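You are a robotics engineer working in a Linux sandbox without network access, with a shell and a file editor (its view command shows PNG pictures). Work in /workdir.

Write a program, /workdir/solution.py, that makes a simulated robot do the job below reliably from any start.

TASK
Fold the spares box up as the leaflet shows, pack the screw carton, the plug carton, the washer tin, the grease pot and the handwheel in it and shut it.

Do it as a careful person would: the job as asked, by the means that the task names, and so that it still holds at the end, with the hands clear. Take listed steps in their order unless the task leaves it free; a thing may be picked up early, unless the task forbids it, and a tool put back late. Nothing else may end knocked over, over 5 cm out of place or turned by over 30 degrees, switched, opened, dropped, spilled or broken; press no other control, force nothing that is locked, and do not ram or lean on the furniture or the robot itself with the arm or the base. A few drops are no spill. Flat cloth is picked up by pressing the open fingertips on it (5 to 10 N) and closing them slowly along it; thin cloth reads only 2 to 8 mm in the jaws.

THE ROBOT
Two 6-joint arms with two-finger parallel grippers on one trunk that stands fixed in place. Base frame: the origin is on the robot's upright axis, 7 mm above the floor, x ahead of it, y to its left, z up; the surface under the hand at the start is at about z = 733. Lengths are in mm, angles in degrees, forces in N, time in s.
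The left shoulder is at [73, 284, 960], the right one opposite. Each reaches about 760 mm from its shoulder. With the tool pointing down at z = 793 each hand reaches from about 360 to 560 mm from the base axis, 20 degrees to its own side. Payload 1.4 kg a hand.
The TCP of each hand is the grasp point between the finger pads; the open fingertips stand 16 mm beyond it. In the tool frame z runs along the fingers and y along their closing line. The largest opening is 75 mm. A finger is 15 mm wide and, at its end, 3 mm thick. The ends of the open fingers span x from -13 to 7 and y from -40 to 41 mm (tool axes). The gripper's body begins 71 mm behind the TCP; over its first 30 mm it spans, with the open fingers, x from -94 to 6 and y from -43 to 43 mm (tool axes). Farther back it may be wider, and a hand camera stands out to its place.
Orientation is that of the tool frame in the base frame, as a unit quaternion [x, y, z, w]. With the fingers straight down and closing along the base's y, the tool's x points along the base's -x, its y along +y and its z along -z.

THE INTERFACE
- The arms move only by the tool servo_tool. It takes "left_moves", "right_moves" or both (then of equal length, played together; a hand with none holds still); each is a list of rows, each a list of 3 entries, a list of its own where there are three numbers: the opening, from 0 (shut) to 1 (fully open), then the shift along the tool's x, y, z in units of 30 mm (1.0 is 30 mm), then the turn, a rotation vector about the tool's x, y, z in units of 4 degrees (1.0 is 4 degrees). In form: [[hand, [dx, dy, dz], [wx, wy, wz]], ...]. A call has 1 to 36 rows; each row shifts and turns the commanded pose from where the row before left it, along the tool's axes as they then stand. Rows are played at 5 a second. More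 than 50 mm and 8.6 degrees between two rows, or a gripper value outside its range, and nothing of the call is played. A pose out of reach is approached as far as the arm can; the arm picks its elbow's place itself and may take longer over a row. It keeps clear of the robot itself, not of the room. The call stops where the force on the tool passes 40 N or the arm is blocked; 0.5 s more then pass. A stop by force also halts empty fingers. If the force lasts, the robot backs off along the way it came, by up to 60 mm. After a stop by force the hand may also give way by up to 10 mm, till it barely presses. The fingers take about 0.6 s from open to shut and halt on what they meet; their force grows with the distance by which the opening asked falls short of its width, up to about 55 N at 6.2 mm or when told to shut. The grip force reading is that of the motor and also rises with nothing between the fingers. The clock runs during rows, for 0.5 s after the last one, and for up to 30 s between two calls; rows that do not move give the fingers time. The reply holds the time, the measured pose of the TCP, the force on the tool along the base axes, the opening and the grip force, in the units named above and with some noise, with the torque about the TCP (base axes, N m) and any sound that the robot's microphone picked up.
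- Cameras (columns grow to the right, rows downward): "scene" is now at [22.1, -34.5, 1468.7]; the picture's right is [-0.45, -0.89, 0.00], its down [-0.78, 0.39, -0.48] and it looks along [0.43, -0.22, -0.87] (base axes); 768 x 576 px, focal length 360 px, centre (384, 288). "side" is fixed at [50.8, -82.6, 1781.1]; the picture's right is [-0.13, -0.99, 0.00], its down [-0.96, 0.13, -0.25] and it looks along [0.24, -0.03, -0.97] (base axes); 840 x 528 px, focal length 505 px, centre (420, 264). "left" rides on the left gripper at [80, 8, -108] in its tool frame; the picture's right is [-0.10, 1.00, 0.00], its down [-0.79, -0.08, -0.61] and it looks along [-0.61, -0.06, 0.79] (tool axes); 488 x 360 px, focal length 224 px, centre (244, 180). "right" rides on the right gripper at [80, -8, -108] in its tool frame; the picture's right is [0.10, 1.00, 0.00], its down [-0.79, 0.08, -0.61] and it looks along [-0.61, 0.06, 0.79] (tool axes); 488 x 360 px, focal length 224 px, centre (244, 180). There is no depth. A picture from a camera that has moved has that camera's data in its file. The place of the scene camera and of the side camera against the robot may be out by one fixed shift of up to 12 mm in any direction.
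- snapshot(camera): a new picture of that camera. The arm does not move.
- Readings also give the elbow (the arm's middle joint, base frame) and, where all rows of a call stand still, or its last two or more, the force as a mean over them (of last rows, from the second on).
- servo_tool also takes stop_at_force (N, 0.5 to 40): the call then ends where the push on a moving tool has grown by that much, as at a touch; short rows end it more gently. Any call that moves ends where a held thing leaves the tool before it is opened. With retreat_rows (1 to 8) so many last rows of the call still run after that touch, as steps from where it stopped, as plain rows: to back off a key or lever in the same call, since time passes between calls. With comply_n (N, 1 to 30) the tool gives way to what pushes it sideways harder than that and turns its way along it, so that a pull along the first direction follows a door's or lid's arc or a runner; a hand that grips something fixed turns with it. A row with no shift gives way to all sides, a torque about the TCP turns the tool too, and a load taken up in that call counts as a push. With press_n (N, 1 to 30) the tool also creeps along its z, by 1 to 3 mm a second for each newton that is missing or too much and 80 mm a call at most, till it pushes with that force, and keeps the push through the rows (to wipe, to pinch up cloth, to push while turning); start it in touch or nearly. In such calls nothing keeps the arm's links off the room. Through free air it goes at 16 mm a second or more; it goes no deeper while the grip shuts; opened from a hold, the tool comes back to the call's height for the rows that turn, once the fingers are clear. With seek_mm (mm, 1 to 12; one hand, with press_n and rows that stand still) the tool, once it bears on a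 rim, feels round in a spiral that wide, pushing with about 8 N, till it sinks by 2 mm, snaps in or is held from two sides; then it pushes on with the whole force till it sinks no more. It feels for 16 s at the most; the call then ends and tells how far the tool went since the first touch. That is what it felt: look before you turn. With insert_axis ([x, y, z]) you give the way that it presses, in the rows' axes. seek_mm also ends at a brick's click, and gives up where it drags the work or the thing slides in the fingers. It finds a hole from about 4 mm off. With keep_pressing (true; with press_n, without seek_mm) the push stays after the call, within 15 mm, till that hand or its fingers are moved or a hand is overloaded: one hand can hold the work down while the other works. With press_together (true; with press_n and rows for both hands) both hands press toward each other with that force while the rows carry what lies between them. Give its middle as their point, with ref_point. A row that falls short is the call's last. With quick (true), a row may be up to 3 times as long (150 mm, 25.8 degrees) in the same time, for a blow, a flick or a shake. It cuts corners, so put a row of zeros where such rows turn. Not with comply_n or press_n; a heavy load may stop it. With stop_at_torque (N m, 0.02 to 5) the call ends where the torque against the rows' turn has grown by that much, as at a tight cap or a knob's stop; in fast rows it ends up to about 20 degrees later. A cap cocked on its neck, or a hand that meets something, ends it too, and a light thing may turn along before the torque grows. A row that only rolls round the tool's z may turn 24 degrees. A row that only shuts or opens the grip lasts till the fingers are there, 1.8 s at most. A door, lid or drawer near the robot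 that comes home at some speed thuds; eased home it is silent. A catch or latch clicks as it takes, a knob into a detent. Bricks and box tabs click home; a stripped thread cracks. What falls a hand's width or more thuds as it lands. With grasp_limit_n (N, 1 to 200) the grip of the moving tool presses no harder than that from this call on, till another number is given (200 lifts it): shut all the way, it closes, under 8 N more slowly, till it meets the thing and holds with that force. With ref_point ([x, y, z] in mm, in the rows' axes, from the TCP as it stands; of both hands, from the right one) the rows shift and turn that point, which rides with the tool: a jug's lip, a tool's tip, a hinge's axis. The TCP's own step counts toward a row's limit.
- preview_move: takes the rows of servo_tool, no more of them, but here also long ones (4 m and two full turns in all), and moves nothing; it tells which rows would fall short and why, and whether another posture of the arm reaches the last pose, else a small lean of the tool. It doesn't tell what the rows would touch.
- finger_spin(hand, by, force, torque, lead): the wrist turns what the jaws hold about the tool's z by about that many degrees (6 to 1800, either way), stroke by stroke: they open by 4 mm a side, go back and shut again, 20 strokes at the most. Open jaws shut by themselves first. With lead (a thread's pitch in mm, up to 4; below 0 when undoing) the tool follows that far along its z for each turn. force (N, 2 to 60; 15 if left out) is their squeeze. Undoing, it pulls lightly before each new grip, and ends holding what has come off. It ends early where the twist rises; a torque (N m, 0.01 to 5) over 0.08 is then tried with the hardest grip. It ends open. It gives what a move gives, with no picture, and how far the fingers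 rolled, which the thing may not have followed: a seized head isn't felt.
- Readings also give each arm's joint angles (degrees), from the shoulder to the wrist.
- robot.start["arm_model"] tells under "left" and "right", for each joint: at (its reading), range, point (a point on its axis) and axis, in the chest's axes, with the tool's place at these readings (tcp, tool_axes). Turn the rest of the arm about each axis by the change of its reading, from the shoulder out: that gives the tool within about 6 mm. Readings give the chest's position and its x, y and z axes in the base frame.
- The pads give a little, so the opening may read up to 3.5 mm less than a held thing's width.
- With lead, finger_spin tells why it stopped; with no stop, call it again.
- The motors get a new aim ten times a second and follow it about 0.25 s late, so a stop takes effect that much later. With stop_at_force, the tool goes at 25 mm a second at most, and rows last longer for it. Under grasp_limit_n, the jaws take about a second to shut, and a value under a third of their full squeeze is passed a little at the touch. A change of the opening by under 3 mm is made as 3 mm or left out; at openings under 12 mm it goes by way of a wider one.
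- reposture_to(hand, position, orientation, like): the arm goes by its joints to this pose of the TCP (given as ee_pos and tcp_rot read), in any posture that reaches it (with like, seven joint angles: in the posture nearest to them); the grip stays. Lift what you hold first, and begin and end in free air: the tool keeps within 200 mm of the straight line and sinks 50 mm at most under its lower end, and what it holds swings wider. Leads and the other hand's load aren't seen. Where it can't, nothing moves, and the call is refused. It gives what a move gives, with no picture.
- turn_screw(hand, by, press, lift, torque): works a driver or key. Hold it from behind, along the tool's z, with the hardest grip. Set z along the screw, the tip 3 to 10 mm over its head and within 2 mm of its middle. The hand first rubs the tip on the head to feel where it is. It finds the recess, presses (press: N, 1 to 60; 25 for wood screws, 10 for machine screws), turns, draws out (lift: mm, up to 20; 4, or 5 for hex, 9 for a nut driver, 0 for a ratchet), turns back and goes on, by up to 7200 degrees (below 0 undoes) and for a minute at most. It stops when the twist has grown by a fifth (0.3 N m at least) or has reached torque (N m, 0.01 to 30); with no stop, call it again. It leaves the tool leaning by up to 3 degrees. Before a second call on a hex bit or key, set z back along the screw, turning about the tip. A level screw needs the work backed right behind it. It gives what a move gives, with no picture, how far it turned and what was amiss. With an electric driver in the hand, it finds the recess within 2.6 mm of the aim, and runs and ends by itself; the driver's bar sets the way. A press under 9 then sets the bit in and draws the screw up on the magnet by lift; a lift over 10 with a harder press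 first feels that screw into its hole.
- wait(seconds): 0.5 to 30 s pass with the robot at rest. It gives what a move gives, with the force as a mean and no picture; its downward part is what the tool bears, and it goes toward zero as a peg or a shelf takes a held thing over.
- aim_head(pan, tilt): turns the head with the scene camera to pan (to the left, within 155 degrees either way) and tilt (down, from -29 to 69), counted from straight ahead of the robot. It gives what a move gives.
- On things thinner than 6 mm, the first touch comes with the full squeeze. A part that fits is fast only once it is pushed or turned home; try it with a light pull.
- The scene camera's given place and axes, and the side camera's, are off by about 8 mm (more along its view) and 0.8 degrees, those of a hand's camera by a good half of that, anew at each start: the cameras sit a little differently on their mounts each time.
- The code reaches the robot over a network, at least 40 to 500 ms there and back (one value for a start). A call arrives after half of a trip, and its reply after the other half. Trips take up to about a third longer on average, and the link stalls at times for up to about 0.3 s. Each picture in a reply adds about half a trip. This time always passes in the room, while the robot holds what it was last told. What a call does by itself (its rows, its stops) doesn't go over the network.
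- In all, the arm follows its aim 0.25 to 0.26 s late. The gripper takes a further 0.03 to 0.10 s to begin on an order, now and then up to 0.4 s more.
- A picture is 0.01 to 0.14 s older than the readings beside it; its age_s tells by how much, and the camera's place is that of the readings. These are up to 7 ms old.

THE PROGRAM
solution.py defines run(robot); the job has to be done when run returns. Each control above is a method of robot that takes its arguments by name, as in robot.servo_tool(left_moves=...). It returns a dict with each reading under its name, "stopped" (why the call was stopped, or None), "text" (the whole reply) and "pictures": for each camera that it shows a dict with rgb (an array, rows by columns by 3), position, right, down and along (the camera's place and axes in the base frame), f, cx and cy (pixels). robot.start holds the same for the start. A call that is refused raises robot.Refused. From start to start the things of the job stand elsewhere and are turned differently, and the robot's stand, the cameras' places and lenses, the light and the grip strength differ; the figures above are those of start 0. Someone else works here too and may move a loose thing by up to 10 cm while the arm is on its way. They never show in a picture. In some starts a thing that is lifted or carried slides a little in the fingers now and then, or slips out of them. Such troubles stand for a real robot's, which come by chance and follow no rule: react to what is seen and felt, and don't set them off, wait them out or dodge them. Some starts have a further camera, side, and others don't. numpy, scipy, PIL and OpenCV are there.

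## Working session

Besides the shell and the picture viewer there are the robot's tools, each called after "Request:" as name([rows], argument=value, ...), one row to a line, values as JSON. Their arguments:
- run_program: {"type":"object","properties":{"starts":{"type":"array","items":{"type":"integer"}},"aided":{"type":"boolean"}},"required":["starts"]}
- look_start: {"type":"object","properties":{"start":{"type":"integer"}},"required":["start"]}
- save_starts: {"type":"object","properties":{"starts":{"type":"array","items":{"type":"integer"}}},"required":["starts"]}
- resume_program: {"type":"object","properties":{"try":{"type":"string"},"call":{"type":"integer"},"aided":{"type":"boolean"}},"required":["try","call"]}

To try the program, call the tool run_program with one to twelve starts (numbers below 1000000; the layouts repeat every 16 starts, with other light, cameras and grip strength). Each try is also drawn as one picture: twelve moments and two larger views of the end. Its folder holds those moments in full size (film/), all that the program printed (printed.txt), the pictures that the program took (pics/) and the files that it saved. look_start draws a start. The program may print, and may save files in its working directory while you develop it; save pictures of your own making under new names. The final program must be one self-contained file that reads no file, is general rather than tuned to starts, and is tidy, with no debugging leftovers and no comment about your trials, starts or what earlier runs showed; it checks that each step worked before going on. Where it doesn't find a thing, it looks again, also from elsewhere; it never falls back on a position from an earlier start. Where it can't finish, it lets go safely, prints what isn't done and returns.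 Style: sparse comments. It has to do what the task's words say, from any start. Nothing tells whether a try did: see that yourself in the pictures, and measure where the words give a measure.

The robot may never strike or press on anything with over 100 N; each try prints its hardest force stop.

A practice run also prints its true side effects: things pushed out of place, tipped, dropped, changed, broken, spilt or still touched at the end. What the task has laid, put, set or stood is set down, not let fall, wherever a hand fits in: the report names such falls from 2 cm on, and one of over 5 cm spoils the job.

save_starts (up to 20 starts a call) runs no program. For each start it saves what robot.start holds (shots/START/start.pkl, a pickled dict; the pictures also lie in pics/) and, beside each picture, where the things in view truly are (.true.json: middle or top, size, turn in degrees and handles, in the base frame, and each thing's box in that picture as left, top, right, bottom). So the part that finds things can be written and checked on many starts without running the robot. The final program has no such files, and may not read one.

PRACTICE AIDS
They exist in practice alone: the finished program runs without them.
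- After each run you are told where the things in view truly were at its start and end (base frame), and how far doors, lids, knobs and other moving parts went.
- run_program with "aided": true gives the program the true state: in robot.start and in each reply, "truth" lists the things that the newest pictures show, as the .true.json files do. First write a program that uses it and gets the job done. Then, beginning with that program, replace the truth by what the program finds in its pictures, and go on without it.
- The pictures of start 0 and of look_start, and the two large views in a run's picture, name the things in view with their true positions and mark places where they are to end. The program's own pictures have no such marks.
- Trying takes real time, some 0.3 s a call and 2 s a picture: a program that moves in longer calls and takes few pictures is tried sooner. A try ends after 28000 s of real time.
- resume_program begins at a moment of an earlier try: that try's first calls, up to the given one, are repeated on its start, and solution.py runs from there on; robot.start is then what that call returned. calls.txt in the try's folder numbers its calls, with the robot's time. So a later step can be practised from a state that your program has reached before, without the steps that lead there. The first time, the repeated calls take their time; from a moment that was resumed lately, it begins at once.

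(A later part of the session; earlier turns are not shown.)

View /workdir/v/side0.png

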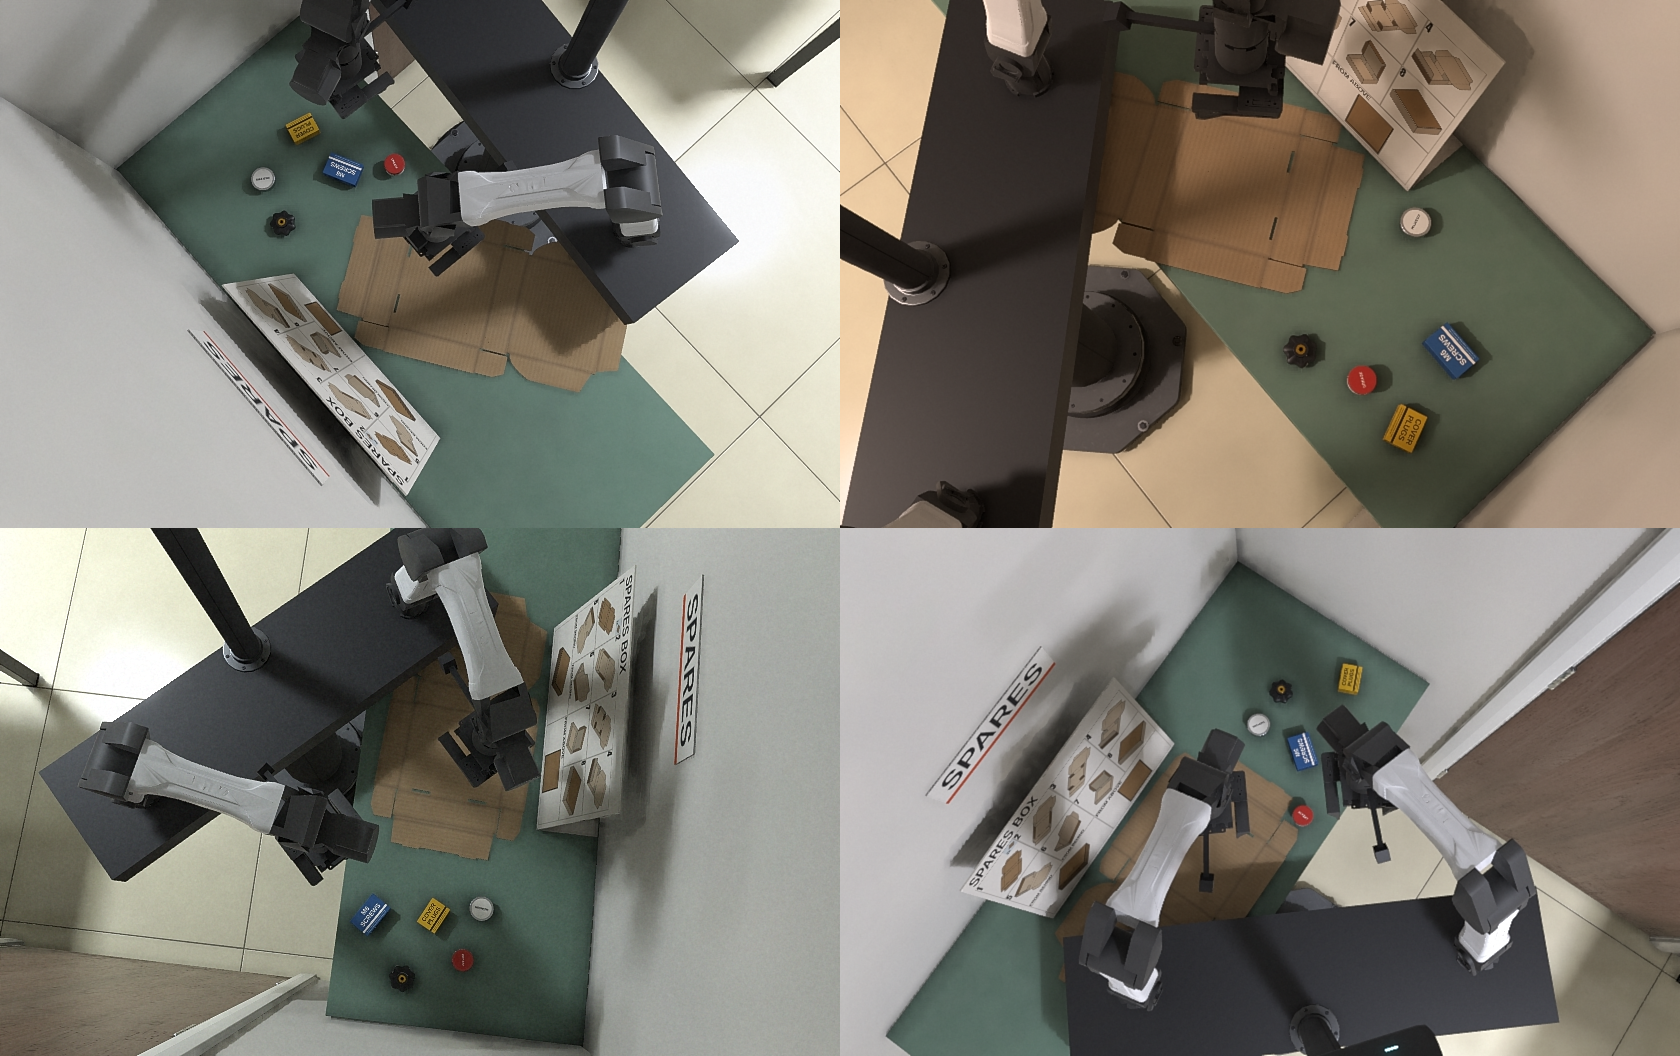

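```bash
mkdir -p /workdir/dev; cd /workdir; cat > solution.py <<'EOF'
import numpy as np, pickle
from scipy.spatial.transform import Rotation as Rot
np.set_printoptions(precision=1,suppress=True,linewidth=200)
DOWN=np.diag([-1.,1,-1])
def ori(yaw=0,pitch=0,roll=0):
    return Rot.from_euler('ZYX',[yaw,-pitch,roll],degrees=True).as_matrix()@DOWN
def run(robot):
    S={'r':robot.start}
    def pose(h):
        r=S['r']; return np.array(r[h+'_ee_pos']),Rot.from_quat(r[h+'_tcp_rot']).as_matrix()
    cmd={h:pose(h) for h in('left','right')}
    def go(h,p,R,g=1):
        p0,R0=cmd[h]; p=np.array(p,float)
        w=Rot.from_matrix(R0.T@R).as_rotvec()
        n=int(max(np.linalg.norm(p-p0)/30,np.degrees(np.linalg.norm(w))/7,0))+1
        rows=[]
        for i in range(n):
            Ri=R0@Rot.from_rotvec(w*i/n).as_matrix()
            rows.append([g,(Ri.T@(p-p0)/n/30).tolist(),(np.degrees(w)/n/4).tolist()])
        print('prev',robot.preview_move(**{h+'_moves':rows}))
        S['r']=r=robot.servo_tool(**{h+'_moves':rows})
        cmd[h]=(p,R)
        q,Q=pose(h)
        print(h,p,q-p,np.degrees(Rot.from_matrix(Q@R.T).as_rotvec()),r['stopped'],r['t'],list(r['pictures']),r[h+'_ft_force'])
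        return r
    print([a for a in dir(robot) if not a.startswith('_')])
    r=go('left',[400,60,1000],ori(0,55))
    print(r['text'])
    print(r.keys())
    robot.snapshot(camera='left')
    for z in (1030,960):
      for y in (160,60,-40,-120):
        go('left',[500+(z-960)*.3,y,z],ori(0,55))
        r=robot.snapshot(camera='left')
    print(r['text']); print(r.get('truth'))
    go('left',[300,300,1000],ori(0,0))
    go('left',[250,450,1000],ori(0,0),0)
    robot.snapshot(camera='left')
    robot.aim_head(pan=0,tilt=60)
    robot.snapshot(camera='scene')
    r=robot.snapshot(camera='side')
    print(r.get('truth'))
EOF
```

```text
(no output)
```

Request:
run_program(starts=[0], aided=true)

```text
start 0: the program ran to its end; ended at 27 s after 35 calls; force stops 0; side effects: none; picture: runs/002_start0/film.png
truly, at the start (base frame, mm): spares box middle [368.0, -37.0, 734.0], turned -4.0 degrees; screw carton middle [322.0, -375.0, 744.0], turned 122.0 degrees; spares box inside top [368.0, -36.0, 736.0], turned -4.0 degrees; plug carton middle [238.0, -275.0, 744.0], turned -54.0 degrees; washer tin middle [456.0, -385.0, 743.0], turned 40.0 degrees; grease pot middle [239.0, -363.0, 745.0], turned 86.0 degrees; handwheel middle [570.0, -415.0, 745.0], turned -75.0 degrees; spares box left side middle [242.0, -28.0, 734.0], turned to 0.0 degrees (shut 90.0, open 0.0); spares box left back ear middle [251.0, 88.0, 734.0], turned to 0.0 degrees (shut 90.0, open 0.0); spares box left front ear middle [233.0, -145.0, 734.0], turned to -0.0 degrees (shut 90.0, open 0.0); spares box back wall middle [377.0, 79.0, 734.0], turned to -0.0 degrees (shut 90.0, open 0.0); spares box front wall middle [359.0, -153.0, 734.0], turned to -0.0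 degrees (shut 90.0, open 0.0); spares box inner wall middle [355.0, -208.0, 734.0], turned to 0.0 degrees (shut 90.0, open 0.0); spares box wall top middle [357.0, -181.0, 734.0], turned to -0.0 degrees (shut 90.0, open 0.0); spares box left lid wing middle [269.0, 201.0, 734.0], turned to 0.0 degrees (shut 90.0, open 0.0); spares box right side middle [494.0, -47.0, 734.0], turned to 0.0 degrees (shut 90.0, open 0.0)
truly, at the end (base frame, mm): spares box middle [368.0, -37.0, 734.0], turned -4.0 degrees; screw carton middle [322.0, -375.0, 744.0], turned 122.0 degrees; spares box inside top [368.0, -36.0, 736.0], turned -4.0 degrees; plug carton middle [238.0, -275.0, 744.0], turned -54.0 degrees; washer tin middle [456.0, -385.0, 743.0], turned 40.0 degrees; grease pot middle [239.0, -363.0, 745.0], turned 86.0 degrees; handwheel middle [570.0, -415.0, 745.0], turned -75.0 degrees; spares box inner wall middle [355.0, -208.0, 734.0], turned to 0.0 degrees (shut 90.0, open 0.0); spares box wall top middle [357.0, -181.0, 734.0], turned to -0.0 degrees (shut 90.0, open 0.0); spares box left front ear middle [233.0, -145.0, 734.0], turned to -0.0 degrees (shut 90.0, open 0.0); spares box front wall middle [359.0, -153.0, 734.0], turned to -0.0 degrees (shut 90.0, open 0.0); spares box lid flap middle [393.0, 295.0, 734.0], turned to 0.0 degrees (shut 90.0, open 0.0); spares box right front ear middle [484.0, -164.0, 734.0], turned to -0.0 degrees (shut 90.0, open 0.0); spares box left lid wing middle [269.0, 201.0, 734.0], turned to 0.0 degrees (shut 90.0, open 0.0); spares box left side middle [242.0, -28.0, 734.0], turned to 0.0 degrees (shut 90.0, open 0.0); spares box lid middle [385.0, 189.0, 734.0], turned to 0.0 degrees (shut 90.0, open 0.0)
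truly, parts that move: spares box left side turns from 90 (shut) to 0 (open) degrees: 0 at the start, 0 to 0 on the way, 0 at the end; spares box left back ear turns from 90 (shut) to 0 (open) degrees: 0 at the start, 0 to 0 on the way, 0 at the end; spares box left front ear turns from 90 (shut) to 0 (open) degrees: -0 at the start, -0 to -0 on the way, -0 at the end; spares box back wall turns from 90 (shut) to 0 (open) degrees: -0 at the start, -0 to -0 on the way, -0 at the end; spares box front wall turns from 90 (shut) to 0 (open) degrees: -0 at the start, -0 to -0 on the way, -0 at the end; spares box inner wall turns from 90 (shut) to 0 (open) degrees: 0 at the start, 0 to 0 on the way, 0 at the end; spares box wall top turns from 90 (shut) to 0 (open) degrees: -0 at the start, -0 to -0 on the way, -0 at the end; spares box left lid wing turns from 90 (shut) to 0 (open) degrees: 0 at the start, 0 to 0 on the way, 0 at the end
name': 'spares box inside', 'top': [368.0, -36.0, 736.0], 'size': [176.0, 146.0], 'yaw': -4.0}, {'name': 'plug carton', 'centre': [238.0, -275.0, 744.0], 'size': [54.0, 40.0, 22.0], 'yaw': -54.0, 'tilt': 0, 'foot_top_z': [733.0, 755.0]}, {'name': 'washer tin', 'centre': [456.0, -385.0, 743.0], 'size': [46.0, 46.0, 20.0], 'yaw': 40.0, 'tilt': 0, 'foot_top_z': [733.0, 753.0]}, {'name': 'grease pot', 'centre': [239.0, -363.0, 745.0], 'size': [40.0, 40.0, 24.0], 'yaw': 86.0, 'tilt': 0, 'foot_top_z': [733.0, 757.0]}, {'name': 'handwheel', 'centre': [570.0, -415.0, 745.0], 'size': [47.0, 46.0, 24.0], 'yaw': -75.0, 'tilt': 0, 'foot_top_z': [733.0, 757.0]}, {'name': 'spares box inner wall', 'centre': [355.0, -208.0, 734.0], 'handles': [[353.0, -225.0, 734.0]], 'moves': 'turns', 'axis': [-1.0, 0.08, 0.0], 'pivot': [356.0, -184.0, 734.0], 'now': 0.0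, 'shut_open': [90.0, 0.0]}, {'name': 'spares box wall top', 'centre': [357.0, -181.0, 734.0], 'moves': 'turns', 'axis': [-1.0, 0.08, 0.0], 'pivot': [357.0, -178.0, 734.0], 'now': -0.0, 'shut_open': [90.0, 0.0]}, {'name': 'spares box left front ear', 'centre': [233.0, -145.0, 734.0], 'handles': [[241.0, -168.0, 734.0]], 'moves': 'turns', 'axis': [-1.0, 0.08, 0.0], 'pivot': [235.0, -116.0, 734.0], 'now': -0.0, 'shut_open': [90.0, 0.0]}, {'name': 'spares box front wall', 'centre': [359.0, -153.0, 734.0], 'moves': 'turns', 'axis': [-1.0, 0.08, 0.0], 'pivot': [361.0, -129.0, 734.0], 'now': -0.0, 'shut_open': [90.0, 0.0]}, {'name': 'spares box lid flap', 'centre': [393.0, 295.0, 734.0], 'handles': [[394.0, 308.0, 734.0]], 'moves': 'turns', 'axis': [1.0, -0.08, 0.0], 'pivot': [392.0, 275.0, 734.0], 'now': 0.0, 'shut_open': [90.0, 0.0]}, {'name': 'spares box right front ear', 'centre': [484.0, -164.0, 734.0], 'handles': [[478.0, -186.0, 734.0]], 'moves': 'turns', 'axis': [-1.0, 0.08, 0.0], 'pivot': [487.0, -135.0, 734.0], 'now': -0.0, 'shut_open': [90.0, 0.0]}, {'name': 'spares box left lid wing', 'centre': [269.0, 201.0, 734.0], 'handles': [[256.0, 214.0, 734.0]], 'moves': 'turns', 'axis': [0.08, 1.0, 0.0], 'pivot': [288.0, 197.0, 734.0], 'now': 0.0, 'shut_open': [90.0, 0.0]}, {'name': 'spares box left side', 'centre': [242.0, -28.0, 734.0], 'moves': 'turns', 'axis': [0.08, 1.0, 0.0], 'pivot': [266.0, -30.0, 734.0], 'now': 0.0, 'shut_open': [90.0, 0.0]}, {'name': 'spares box lid', 'centre': [385.0, 189.0, 734.0], 'moves': 'turns', 'axis': [1.0, -0.08, 0.0], 'pivot': [378.0, 103.0, 734.0], 'now': 0.0, 'shut_open': [90.0, 0.0]}]
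```

```bash
cd /workdir; ls runs/002_start0 runs/002_start0/*/; cut -c1-700 runs/002_start0/printed.txt; cat runs/002_start0/calls.txt | cut -c1-200
```

```text
runs/002_start0:
calls.txt
film
film.png
pics
printed.txt
solution.py

runs/002_start0/film/:
00_0s.png
01_5s.png
02_5s.png
03_10s.png
04_10s.png
05_15s.png
06_15s.png
07_23s.png
08_23s.png
09_27s.png
10_27s.png
11_27s.png

runs/002_start0/pics/:
000_left.json
000_left.png
000_right.json
000_right.png
000_scene.json
000_scene.png
000_side.json
000_side.png
003_left.json
003_left.png
006_left.json
006_left.png
010_left.json
010_left.png
013_left.json
013_left.png
016_left.json
016_left.png
020_left.json
020_left.png
023_left.json
023_left.png
027_left.json
027_left.png
030_left.json
030_left.png
036_left.json
036_left.png
038_scene.json
038_scene.png
039_side.json
039_side.png
['Refused', 'start']
prev {'stopped': None, 'text': 'every row is in reach', 'every row is in reach': '', 'truth': [{'name': 'spares box', 'centre': [368.0, -37.0, 734.0], 'size': [203.0, 183.0, 3.0], 'yaw': -4.0, 'tilt': 0, 'foot_top_z': [733.0, 736.0]}, {'name': 'screw carton', 'centre': [322.0, -375.0, 744.0], 'size': [68.0, 44.0, 22.0], 'yaw': 122.0, 'tilt': 0, 'foot_top_z': [733.0, 755.0]}, {'name': 'spares box inside', 'top': [368.0, -36.0, 736.0], 'size': [176.0, 146.0], 'yaw': -4.0}, {'name': 'plug carton', 'centre': [238.0, -275.0, 744.0], 'size': [54.0, 40.0, 22.0], 'yaw': -54.0, 'tilt': 0, 'foot_top_z': [733.0, 755.0]}, {'name': 'washer tin', 'centre': [456.0, -385.0, 743.0], 'size': [46.0, 46.0, 20.0
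left [ 400.   60. 1000.] [-1.5 -3.4 -1.8] [-0.3  0.7 -0.6] None 2.4 [] [1.4, -3.1, 1.6]
t: 2.4
left_ee_pos: [398.5, 56.6, 998.2]
left_tcp_rot: [0.003, 0.89, -0.005, 0.456]
left_ft_force: [1.4, -3.1, 1.6]
left_ft_torque: [0.0, 0.06, -0.01]
left_opening: 74.9
left_grasp_force: 0.0
left_joint angles: [46.5, 2.7, 0.0, 110.1, 23.0, 125.5, 31.2]
left_elbow: [82.0, 276.9, 1224.0]
right_ee_pos: [268.0, -369.7, 943.4]
right_tcp_rot: [-0.007, 1.0, 0.003, 0.003]
right_ft_force: [0.4, 0.0, 0.2]
right_ft_torque: [0.0, 0.04, 0.0]
right_opening: 74.9
right_grasp_force: 0.0
right_joint angles: [-15.7, -2.0, 0.0, 114.8, 66.9, 89.5, -16.5]
right_elbow: [69.9, -303.0, 1224.0]
left joints allow a turn about the tool's z of: [150.0, -80.0]
chest position: [0.0, -0.2, 960.1]
chest axes: [[1.0, 0.0, 0.0], [0.0, 1.0, 0.0], [0.0, 0.0, 1.0]]
head pan, tilt: [-26.8, 61.0]
dict_keys(['stopped', 'text', 't', 'left_ee_pos', 'left_tcp_rot', 'left_ft_force', 'left_ft_torque', 'left_opening', 'left_grasp_force', 'left_joint angles', 'left_elbow', 'right_ee_pos', 'right_tcp_rot', 'right_ft_force', 'right_ft_torque', 'right_opening', 'right_grasp_force', 'right_joint angles', 'right_elbow', "left joints allow a turn about the tool's z of", 'chest position', 'chest axes', 'head pan, tilt', 'truth', 'pictures'])
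prev {'stopped': None, 'text': 'every row is in reach', 'every row is in reach': '', 'truth': [{'name': 'spares box', 'centre': [368.0, -37.0, 734.0], 'size': [203.0, 183.0, 3.0], 'yaw': -4.0, 'tilt': 0, 'foot_top_z': [733.0, 736.0]}, {'name': 'screw carton', 'centre': [322.0, -375.0, 744.0], 'size': [68.0, 44.0, 22.0], 'yaw': 122.0, 'tilt': 0, 'foot_top_z': [733.0, 755.0]}, {'name': 'spares box inside', 'top': [368.0, -36.0, 736.0], 'size': [176.0, 146.0], 'yaw': -4.0}, {'name': 'plug carton', 'centre': [238.0, -275.0, 744.0], 'size': [54.0, 40.0, 22.0], 'yaw': -54.0, 'tilt': 0, 'foot_top_z': [733.0, 755.0]}, {'name': 'washer tin', 'centre': [456.0, -385.0, 743.0], 'size': [46.0, 46.0, 20.0
left [ 521.  160. 1030.] [-4.4  1.3 -2.1] [0.2 0.3 0.2] None 4.7 [] [-3.2, 1.3, -1.7]
prev {'stopped': None, 'text': 'every row is in reach', 'every row is in reach': '', 'truth': [{'name': 'spares box', 'centre': [368.0, -37.0, 734.0], 'size': [203.0, 183.0, 3.0], 'yaw': -4.0, 'tilt': 0, 'foot_top_z': [733.0, 736.0]}, {'name': 'screw carton', 'centre': [322.0, -375.0, 744.0], 'size': [68.0, 44.0, 22.0], 'yaw': 122.0, 'tilt': 0, 'foot_top_z': [733.0, 755.0]}, {'name': 'spares box inside', 'top': [368.0, -36.0, 736.0], 'size': [176.0, 146.0], 'yaw': -4.0}, {'name': 'plug carton', 'centre': [238.0, -275.0, 744.0], 'size': [54.0, 40.0, 22.0], 'yaw': -54.0, 'tilt': 0, 'foot_top_z': [733.0, 755.0]}, {'name': 'washer tin', 'centre': [456.0, -385.0, 743.0], 'size': [46.0, 46.0, 20.0
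left [ 521.   60. 1030.] [1.3 2.4 3.2] [-0.2 -0.3 -0.4] None 6.7 [] [-3.6, 3.3, -2.6]
prev {'stopped': None, 'text': 'every row is in reach', 'every row is in reach': '', 'truth': [{'name': 'spares box', 'centre': [368.0, -37.0, 734.0], 'size': [203.0, 183.0, 3.0], 'yaw': -4.0, 'tilt': 0, 'foot_top_z': [733.0, 736.0]}, {'name': 'screw carton', 'centre': [322.0, -375.0, 744.0], 'size': [68.0, 44.0, 22.0], 'yaw': 122.0, 'tilt': 0, 'foot_top_z': [733.0, 755.0]}, {'name': 'spares box inside', 'top': [368.0, -36.0, 736.0], 'size': [176.0, 146.0], 'yaw': -4.0}, {'name': 'plug carton', 'centre': [238.0, -275.0, 744.0], 'size': [54.0, 40.0, 22.0], 'yaw': -54.0, 'tilt': 0, 'foot_top_z': [733.0, 755.0]}, {'name': 'washer tin', 'centre': [456.0, -385.0, 743.0], 'size': [46.0, 46.0, 20.0
left [ 521.  -40. 1030.] [0.6 4.  4.1] [-0.4 -0.3 -0.3] None 8.6 [] [-4.6, 4.8, -2.9]
prev {'stopped': None, 'text': "left hand would fall short: row 2, 3 (row 2: the arm can't take that pose from this posture; short by 8.0 mm and 0.0 degrees; no clear posture reaches the last pose from here; it does with the tool turned by [-6.0, -11.0, -9.0] degrees about the base axes)", 'left hand would fall short': "row 2, 3 (row 2: the arm can't take that pose from this posture; short by 8.0 mm and 0.0 degrees; no clear posture reaches the last pose from here; it does with the tool turned by [-6.0, -11.0, -9.0] degrees about the base axes)", 'truth': [{'name': 'spares box', 'centre': [368.0, -37.0, 734.0], 'size': [203.0, 183.0, 3.0], 'yaw': -4.0, 'tilt': 0, 'foot_top_z': [733.0, 736.0]
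left [ 521. -120. 1030.] [-0.4 35.6  7.8] [-0.6 -0.5 -0.3] None 10.1 [] [-1.9, 2.1, -0.2]
prev {'stopped': None, 'text': 'every row is in reach', 'every row is in reach': '', 'truth': [{'name': 'spares box', 'centre': [368.0, -37.0, 734.0], 'size': [203.0, 183.0, 3.0], 'yaw': -4.0, 'tilt': 0, 'foot_top_z': [733.0, 736.0]}, {'name': 'screw carton', 'centre': [322.0, -375.0, 744.0], 'size': [68.0, 44.0, 22.0], 'yaw': 122.0, 'tilt': 0, 'foot_top_z': [733.0, 755.0]}, {'name': 'spares box inside', 'top': [368.0, -36.0, 736.0], 'size': [176.0, 146.0], 'yaw': -4.0}, {'name': 'plug carton', 'centre': [238.0, -275.0, 744.0], 'size': [54.0, 40.0, 22.0], 'yaw': -54.0, 'tilt': 0, 'foot_top_z': [733.0, 755.0]}, {'name': 'washer tin', 'centre': [456.0, -385.0, 743.0], 'size': [46.0, 46.0, 20.0
left [500. 160. 960.] [ 1.1 31.7 -1.9] [0.2 0.5 0.2] None 13.2 [] [1.9, -0.8, 2.4]
prev {'stopped': None, 'text': 'every row is in reach', 'every row is in reach': '', 'truth': [{'name': 'spares box', 'centre': [368.0, -37.0, 734.0], 'size': [203.0, 183.0, 3.0], 'yaw': -4.0, 'tilt': 0, 'foot_top_z': [733.0, 736.0]}, {'name': 'screw carton', 'centre': [322.0, -375.0, 744.0], 'size': [68.0, 44.0, 22.0], 'yaw': 122.0, 'tilt': 0, 'foot_top_z': [733.0, 755.0]}, {'name': 'spares box inside', 'top': [368.0, -36.0, 736.0], 'size': [176.0, 146.0], 'yaw': -4.0}, {'name': 'plug carton', 'centre': [238.0, -275.0, 744.0], 'size': [54.0, 40.0, 22.0], 'yaw': -54.0, 'tilt': 0, 'foot_top_z': [733.0, 755.0]}, {'name': 'washer tin', 'centre': [456.0, -385.0, 743.0], 'size': [46.0, 46.0, 20.0
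left [500.  60. 960.] [-0.3 37.4  1.4] [-0.2 -0.3 -0.4] None 15.1 [] [-2.7, 1.7, -1.3]
prev {'stopped': None, 'text': 'every row is in reach', 'every row is in reach': '', 'truth': [{'name': 'spares box', 'centre': [368.0, -37.0, 734.0], 'size': [203.0, 183.0, 3.0], 'yaw': -4.0, 'tilt': 0, 'foot_top_z': [733.0, 736.0]}, {'name': 'screw carton', 'centre': [322.0, -375.0, 744.0], 'size': [68.0, 44.0, 22.0], 'yaw': 122.0, 'tilt': 0, 'foot_top_z': [733.0, 755.0]}, {'name': 'spares box inside', 'top': [368.0, -36.0, 736.0], 'size': [176.0, 146.0], 'yaw': -4.0}, {'name': 'plug carton', 'centre': [238.0, -275.0, 744.0], 'size': [54.0, 40.0, 22.0], 'yaw': -54.0, 'tilt': 0, 'foot_top_z': [733.0, 755.0]}, {'name': 'washer tin', 'centre': [456.0, -385.0, 743.0], 'size': [46.0, 46.0, 20.0
left [500. -40. 960.] [-0.4 39.8  2.6] [-0.4 -0.3 -0.3] None 17.0 [] [-1.2, 1.7, -0.5]
prev {'stopped': None, 'text': 'every row is in reach', 'every row is in reach': '', 'truth': [{'name': 'spares box', 'centre': [368.0, -37.0, 734.0], 'size': [203.0, 183.0, 3.0], 'yaw': -4.0, 'tilt': 0, 'foot_top_z': [733.0, 736.0]}, {'name': 'screw carton', 'centre': [322.0, -375.0, 744.0], 'size': [68.0, 44.0, 22.0], 'yaw': 122.0, 'tilt': 0, 'foot_top_z': [733.0, 755.0]}, {'name': 'spares box inside', 'top': [368.0, -36.0, 736.0], 'size': [176.0, 146.0], 'yaw': -4.0}, {'name': 'plug carton', 'centre': [238.0, -275.0, 744.0], 'size': [54.0, 40.0, 22.0], 'yaw': -54.0, 'tilt': 0, 'foot_top_z': [733.0, 755.0]}, {'name': 'washer tin', 'centre': [456.0, -385.0, 743.0], 'size': [46.0, 46.0, 20.0
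left [ 500. -120.  960.] [ 1.9 36.2  3.7] [-0.3 -0.2 -0.4] None 18.7 [] [-3.4, 5.3, -0.9]
taken
[{'name': 'spares box', 'centre': [368.0, -37.0, 734.0], 'size': [203.0, 183.0, 3.0], 'yaw': -4.0, 'tilt': 0, 'foot_top_z': [733.0, 736.0]}, {'name': 'screw carton', 'centre': [322.0, -375.0, 744.0], 'size': [68.0, 44.0, 22.0], 'yaw': 122.0, 'tilt': 0, 'foot_top_z': [733.0, 755.0]}, {'name': 'spares box inside', 'top': [368.0, -36.0, 736.0], 'size': [176.0, 146.0], 'yaw': -4.0}, {'name': 'plug carton', 'centre': [238.0, -275.0, 744.0], 'size': [54.0, 40.0, 22.0], 'yaw': -54.0, 'tilt': 0, 'foot_top_z': [733.0, 755.0]}, {'name': 'washer tin', 'centre': [456.0, -385.0, 743.0], 'size': [46.0, 46.0, 20.0], 'yaw': 40.0, 'tilt': 0, 'foot_top_z': [733.0, 753.0]}, {'name': 'grease pot', 'centre': [23
prev {'stopped': None, 'text': 'every row is in reach', 'every row is in reach': '', 'truth': [{'name': 'spares box', 'centre': [368.0, -37.0, 734.0], 'size': [203.0, 183.0, 3.0], 'yaw': -4.0, 'tilt': 0, 'foot_top_z': [733.0, 736.0]}, {'name': 'screw carton', 'centre': [322.0, -375.0, 744.0], 'size': [68.0, 44.0, 22.0], 'yaw': 122.0, 'tilt': 0, 'foot_top_z': [733.0, 755.0]}, {'name': 'spares box inside', 'top': [368.0, -36.0, 736.0], 'size': [176.0, 146.0], 'yaw': -4.0}, {'name': 'plug carton', 'centre': [238.0, -275.0, 744.0], 'size': [54.0, 40.0, 22.0], 'yaw': -54.0, 'tilt': 0, 'foot_top_z': [733.0, 755.0]}, {'name': 'washer tin', 'centre': [456.0, -385.0, 743.0], 'size': [46.0, 46.0, 20.0
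left [ 300.  300. 1000.] [-3.2 31.5 -1. ] [ 0.1 -0.5  0.2] None 23.0 [] [-2.6, -0.5, -2.3]
prev {'stopped': None, 'text': 'every row is in reach', 'every row is in reach': '', 'truth': [{'name': 'spares box', 'centre': [368.0, -37.0, 734.0], 'size': [203.0, 183.0, 3.0], 'yaw': -4.0, 'tilt': 0, 'foot_top_z': [733.0, 736.0]}, {'name': 'screw carton', 'centre': [322.0, -375.0, 744.0], 'size': [68.0, 44.0, 22.0], 'yaw': 122.0, 'tilt': 0, 'foot_top_z': [733.0, 755.0]}, {'name': 'spares box inside', 'top': [368.0, -36.0, 736.0], 'size': [176.0, 146.0], 'yaw': -4.0}, {'name': 'plug carton', 'centre': [238.0, -275.0, 744.0], 'size': [54.0, 40.0, 22.0], 'yaw': -54.0, 'tilt': 0, 'foot_top_z': [733.0, 755.0]}, {'name': 'washer tin', 'centre': [456.0, -385.0, 743.0], 'size': [46.0, 46.0, 20.0
left [ 250.  450. 1000.] [ 2.6 31.7  1.7] [ 0.3 -0.3  0.1] None 25.1 [] [-2.6, -2.6, -1.8]
[{'name': 'spares box', 'centre': [368.0, -37.0, 734.0], 'size': [203.0, 183.0, 3.0], 'yaw': -4.0, 'tilt': 0, 'foot_top_z': [733.0, 736.0]}, {'name': 'screw carton', 'centre': [322.0, -375.0, 744.0], 'size': [68.0, 44.0, 22.0], 'yaw': 122.0, 'tilt': 0, 'foot_top_z': [733.0, 755.0]}, {'name': 'spares box inside', 'top': [368.0, -36.0, 736.0], 'size': [176.0, 146.0], 'yaw': -4.0}, {'name': 'plug carton', 'centre': [238.0, -275.0, 744.0], 'size': [54.0, 40.0, 22.0], 'yaw': -54.0, 'tilt': 0, 'foot_top_z': [733.0, 755.0]}, {'name': 'washer tin', 'centre': [456.0, -385.0, 743.0], 'size': [46.0, 46.0, 20.0], 'yaw': 40.0, 'tilt': 0, 'foot_top_z': [733.0, 753.0]}, {'name': 'grease pot', 'centre': [23
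1 0.1 s preview_move
2 2.4 s servo_tool
3 2.6 s snapshot
4 2.9 s preview_move
5 4.7 s servo_tool
6 4.9 s snapshot
7 5.2 s preview_move
8 6.7 s servo_tool
9 6.8 s snapshot
10 7.1 s preview_move
11 8.6 s servo_tool
12 8.7 s snapshot
13 9.0 s preview_move
14 10.1 s servo_tool
15 10.3 s snapshot
16 10.5 s preview_move
17 13.2 s servo_tool
18 13.4 s snapshot
19 13.6 s preview_move
20 15.1 s servo_tool
21 15.3 s snapshot
22 15.5 s preview_move
23 17.0 s servo_tool
24 17.2 s snapshot
25 17.4 s preview_move
26 18.7 s servo_tool
27 18.9 s snapshot
28 19.1 s preview_move
29 23.0 s servo_tool
30 23.2 s preview_move
31 25.1 s servo_tool
32 25.2 s snapshot
33 26.8 s aim_head
34 27.0 s snapshot
35 27.2 s snapshot
```

View /workdir/runs/002_start0/film.png

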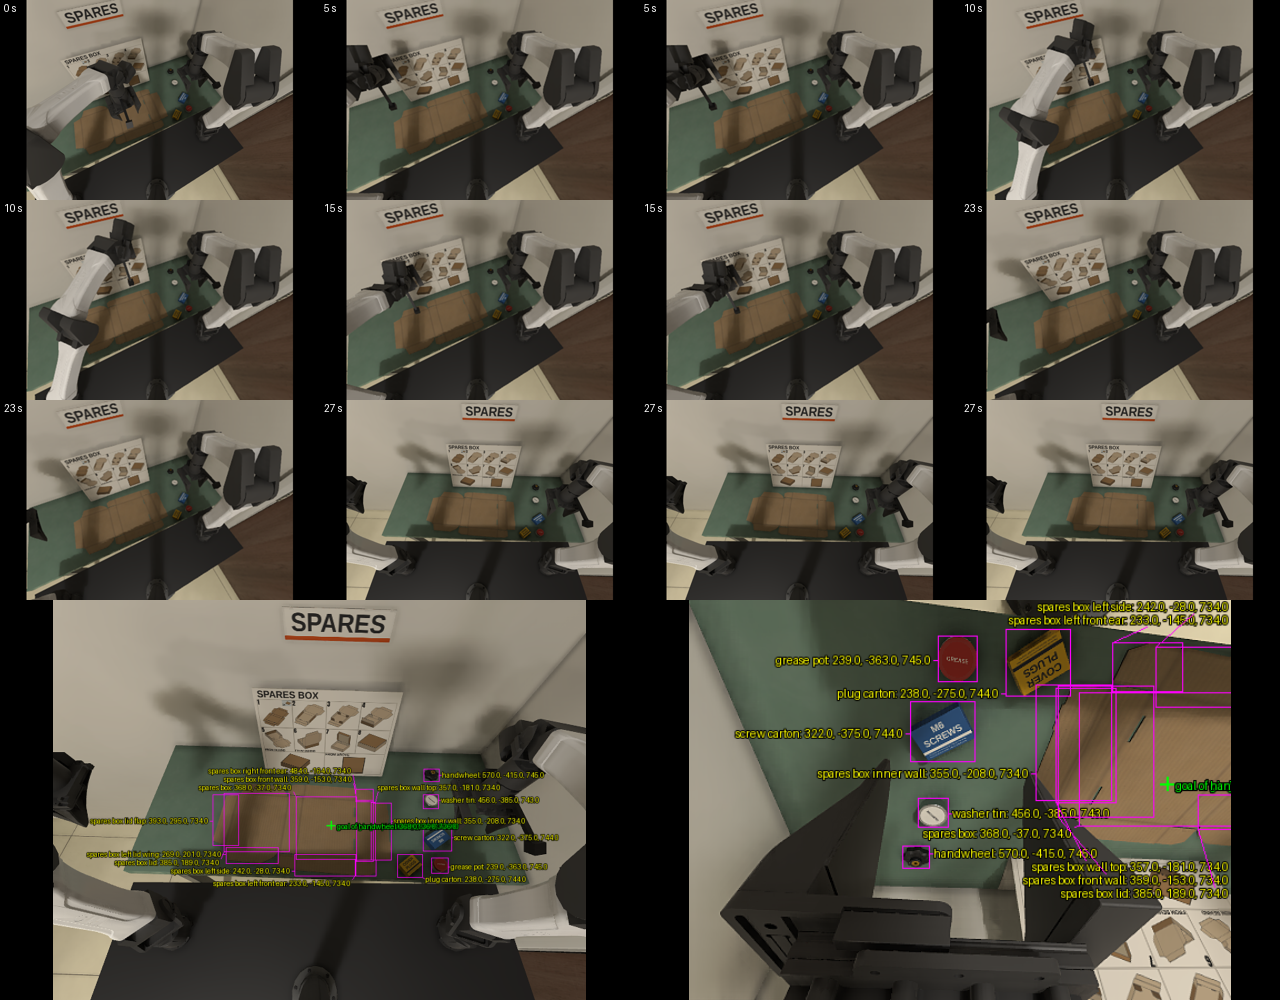

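```bash
cd /workdir; cat > dev/mont.py <<'EOF'
import sys, numpy as np
from PIL import Image, ImageDraw
# usage: mont.py out cols scale [rot] files...
out=sys.argv[1]; cols=int(sys.argv[2]); sc=float(sys.argv[3]); fs=sys.argv[4:]
rot=False; crop=None
if fs[0]=='rot': rot=True; fs=fs[1:]
if fs[0].startswith('crop'): crop=tuple(map(int,fs[0][4:].split(','))); fs=fs[1:]
ims=[]
for f in fs:
    im=Image.open(f).convert('RGB')
    if crop: im=im.crop(crop)
    if rot: im=im.rotate(180)
    im=im.resize((int(im.width*sc),int(im.height*sc)),Image.LANCZOS)
    ImageDraw.Draw(im).text((3,3),f.split('/')[-1],fill=(255,255,0))
    ims.append(im)
w=max(i.width for i in ims);h=max(i.height for i in ims)
M=Image.new('RGB',(w*cols,h*((len(ims)+cols-1)//cols)))
for k,i in enumerate(ims): M.paste(i,(w*(k%cols),h*(k//cols)))
M.save(out)
EOF
P=runs/002_start0/pics; python3 dev/mont.py v/a.png 2 1.7 rot $P/003_left.png $P/006_left.png $P/013_left.png $P/020_left.png $P/023_left.png $P/030_left.png
```

```text
(no output)
```

View /workdir/v/a.png

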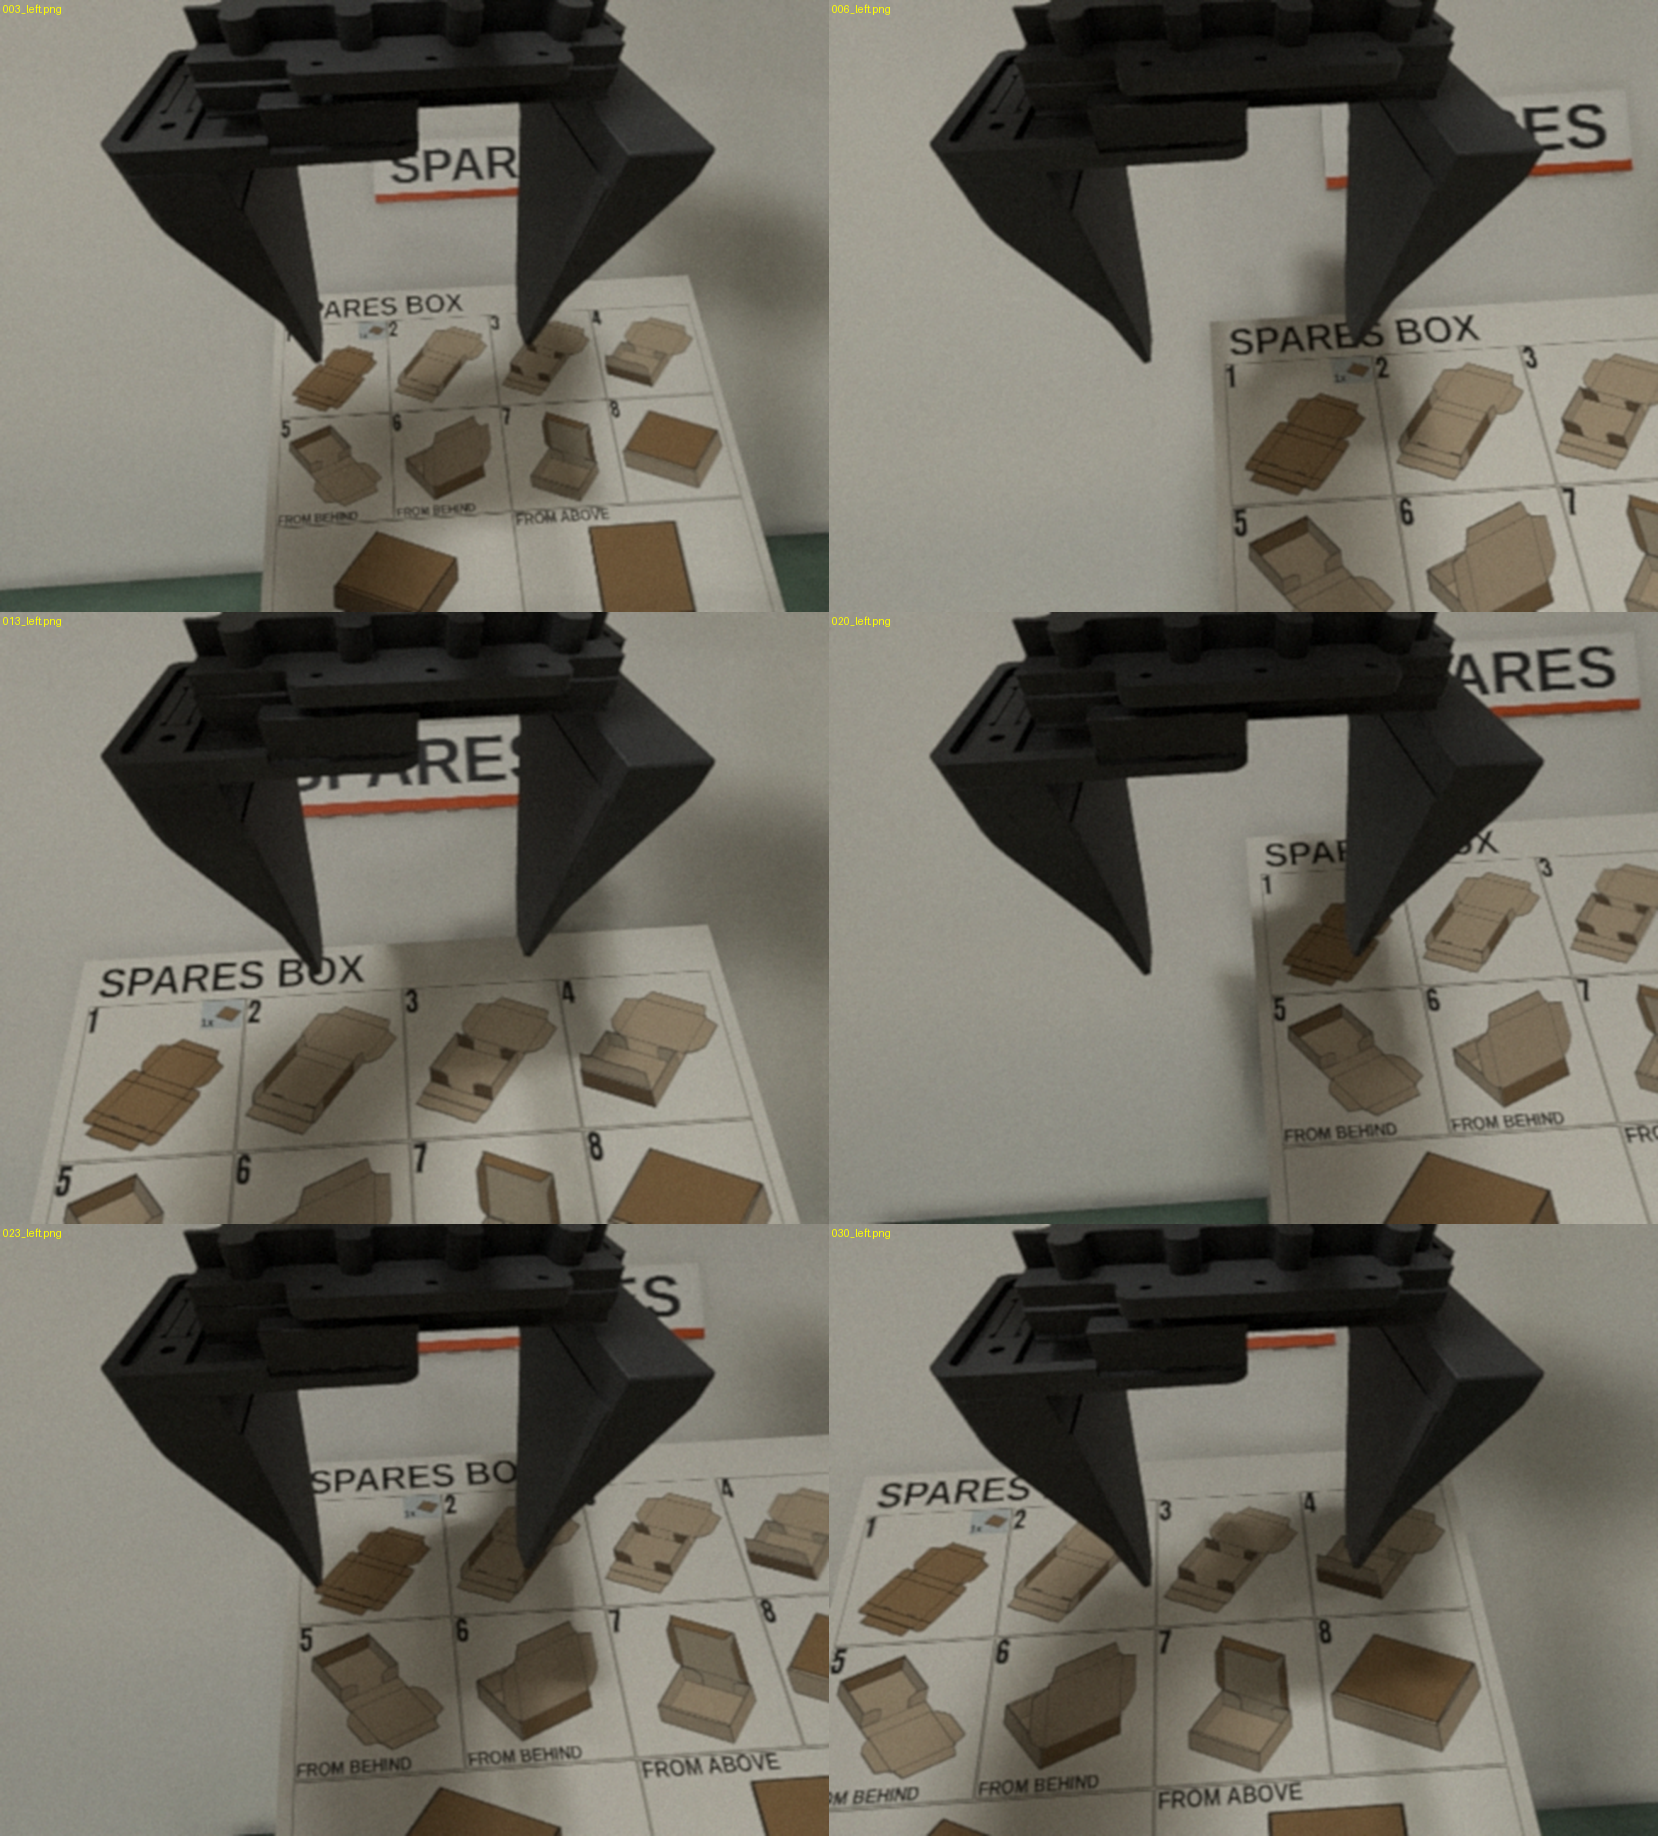

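```bash
cd /workdir; pip list 2>/dev/null | head -30; which gcc g++ cc; cat > dev/kin.py <<'EOF'
import numpy as np, pickle
from scipy.spatial.transform import Rotation as Rot
np.set_printoptions(precision=1,suppress=True,linewidth=200)
if __name__=='__main__':
  for s in (0,3,5):
    d=pickle.load(open(f'/workdir/shots/{s}/start.pkl','rb'))
    for h in('left','right'):
        m=d['arm_model'][h]
        idx=[0,1,3,4,5,6]
        at=np.array(m['at'])[idx];P=np.array(m['point'])[idx];A=np.array(m['axis'])[idx]
        q=np.array([0,0,90,0,90,0.])
        R=np.eye(3);t=np.zeros(3);out=[]
        for i in range(6):
            out.append(np.r_[R@P[i]+t,R@A[i]])
            r=Rot.from_rotvec(A[i]/np.linalg.norm(A[i])*np.radians(q[i]-at[i])).as_matrix()
            t=R@(P[i]-r@P[i])+t;R=R@r
        print(s,h);print(np.array(out));print(R@m['tcp']+t, (R@np.array(m['tool_axes']).T).T.round(2).tolist())
EOF
python3 dev/kin.py | head -34
```

```text
0 left
[[ 60.  300.  -40.9   0.    0.   -1. ]
 [ 80.1 300.    0.    0.    1.    0. ]
 [ 80.  300.  264.    0.    1.    0. ]
 [325.  300.  323.9   0.    1.   -0. ]
 [399.  300.  363.4  -0.    0.    1. ]
 [434.3 300.  323.9  -1.    0.   -0. ]]
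[565.2 300.  280. ] [[0.0, 0.0, -1.0], [0.0, 1.0, 0.0], [1.0, -0.0, 0.0]]
0 right
[[  60.  -300.   -40.9    0.     0.     1. ]
 [  80.  -300.    -0.    -0.     1.     0. ]
 [  80.  -300.   264.    -0.     1.    -0. ]
 [ 325.  -299.9  324.    -0.     1.    -0. ]
 [ 399.  -300.   363.5   -0.    -0.    -1. ]
 [ 434.3 -300.   323.9    1.    -0.    -0. ]]
[ 565.3 -300.   279.9] [[-0.0, 0.0, -1.0], [0.0, 1.0, 0.0], [1.0, -0.0, -0.0]]
3 left
[[ 60.  300.  -40.9   0.    0.   -1. ]
 [ 80.  299.9   0.   -0.    1.    0. ]
 [ 80.1 300.  264.   -0.    1.   -0. ]
 [325.  300.  324.   -0.    1.   -0. ]
 [398.9 300.  363.5   0.    0.    1. ]
 [434.3 300.  324.   -1.   -0.    0. ]]
[565.2 300.  280. ] [[-0.0, 0.0, -1.0], [-0.0, 1.0, 0.0], [1.0, 0.0, -0.0]]
3 right
[[  60.  -300.   -40.9    0.     0.     1. ]
 [  80.  -300.    -0.     0.     1.     0. ]
 [  80.  -300.   264.     0.     1.    -0. ]
 [ 324.9 -300.   324.     0.     1.     0. ]
 [ 399.  -300.1  363.5   -0.     0.    -1. ]
 [ 434.2 -300.   324.     1.     0.    -0. ]]
[ 565.3 -300.   280.1] [[-0.0, 0.0, -1.0], [-0.0, 1.0, 0.0], [1.0, 0.0, -0.0]]
5 left
[[ 60.  300.  -40.9   0.    0.   -1. ]which: no gcc in (/usr/local/sbin:/usr/local/bin:/usr/sbin:/usr/bin:/sbin:/bin)
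which: no g++ in (/usr/local/sbin:/usr/local/bin:/usr/sbin:/usr/bin:/sbin:/bin)
which: no cc in (/usr/local/sbin:/usr/local/bin:/usr/sbin:/usr/bin:/sbin:/bin)
```

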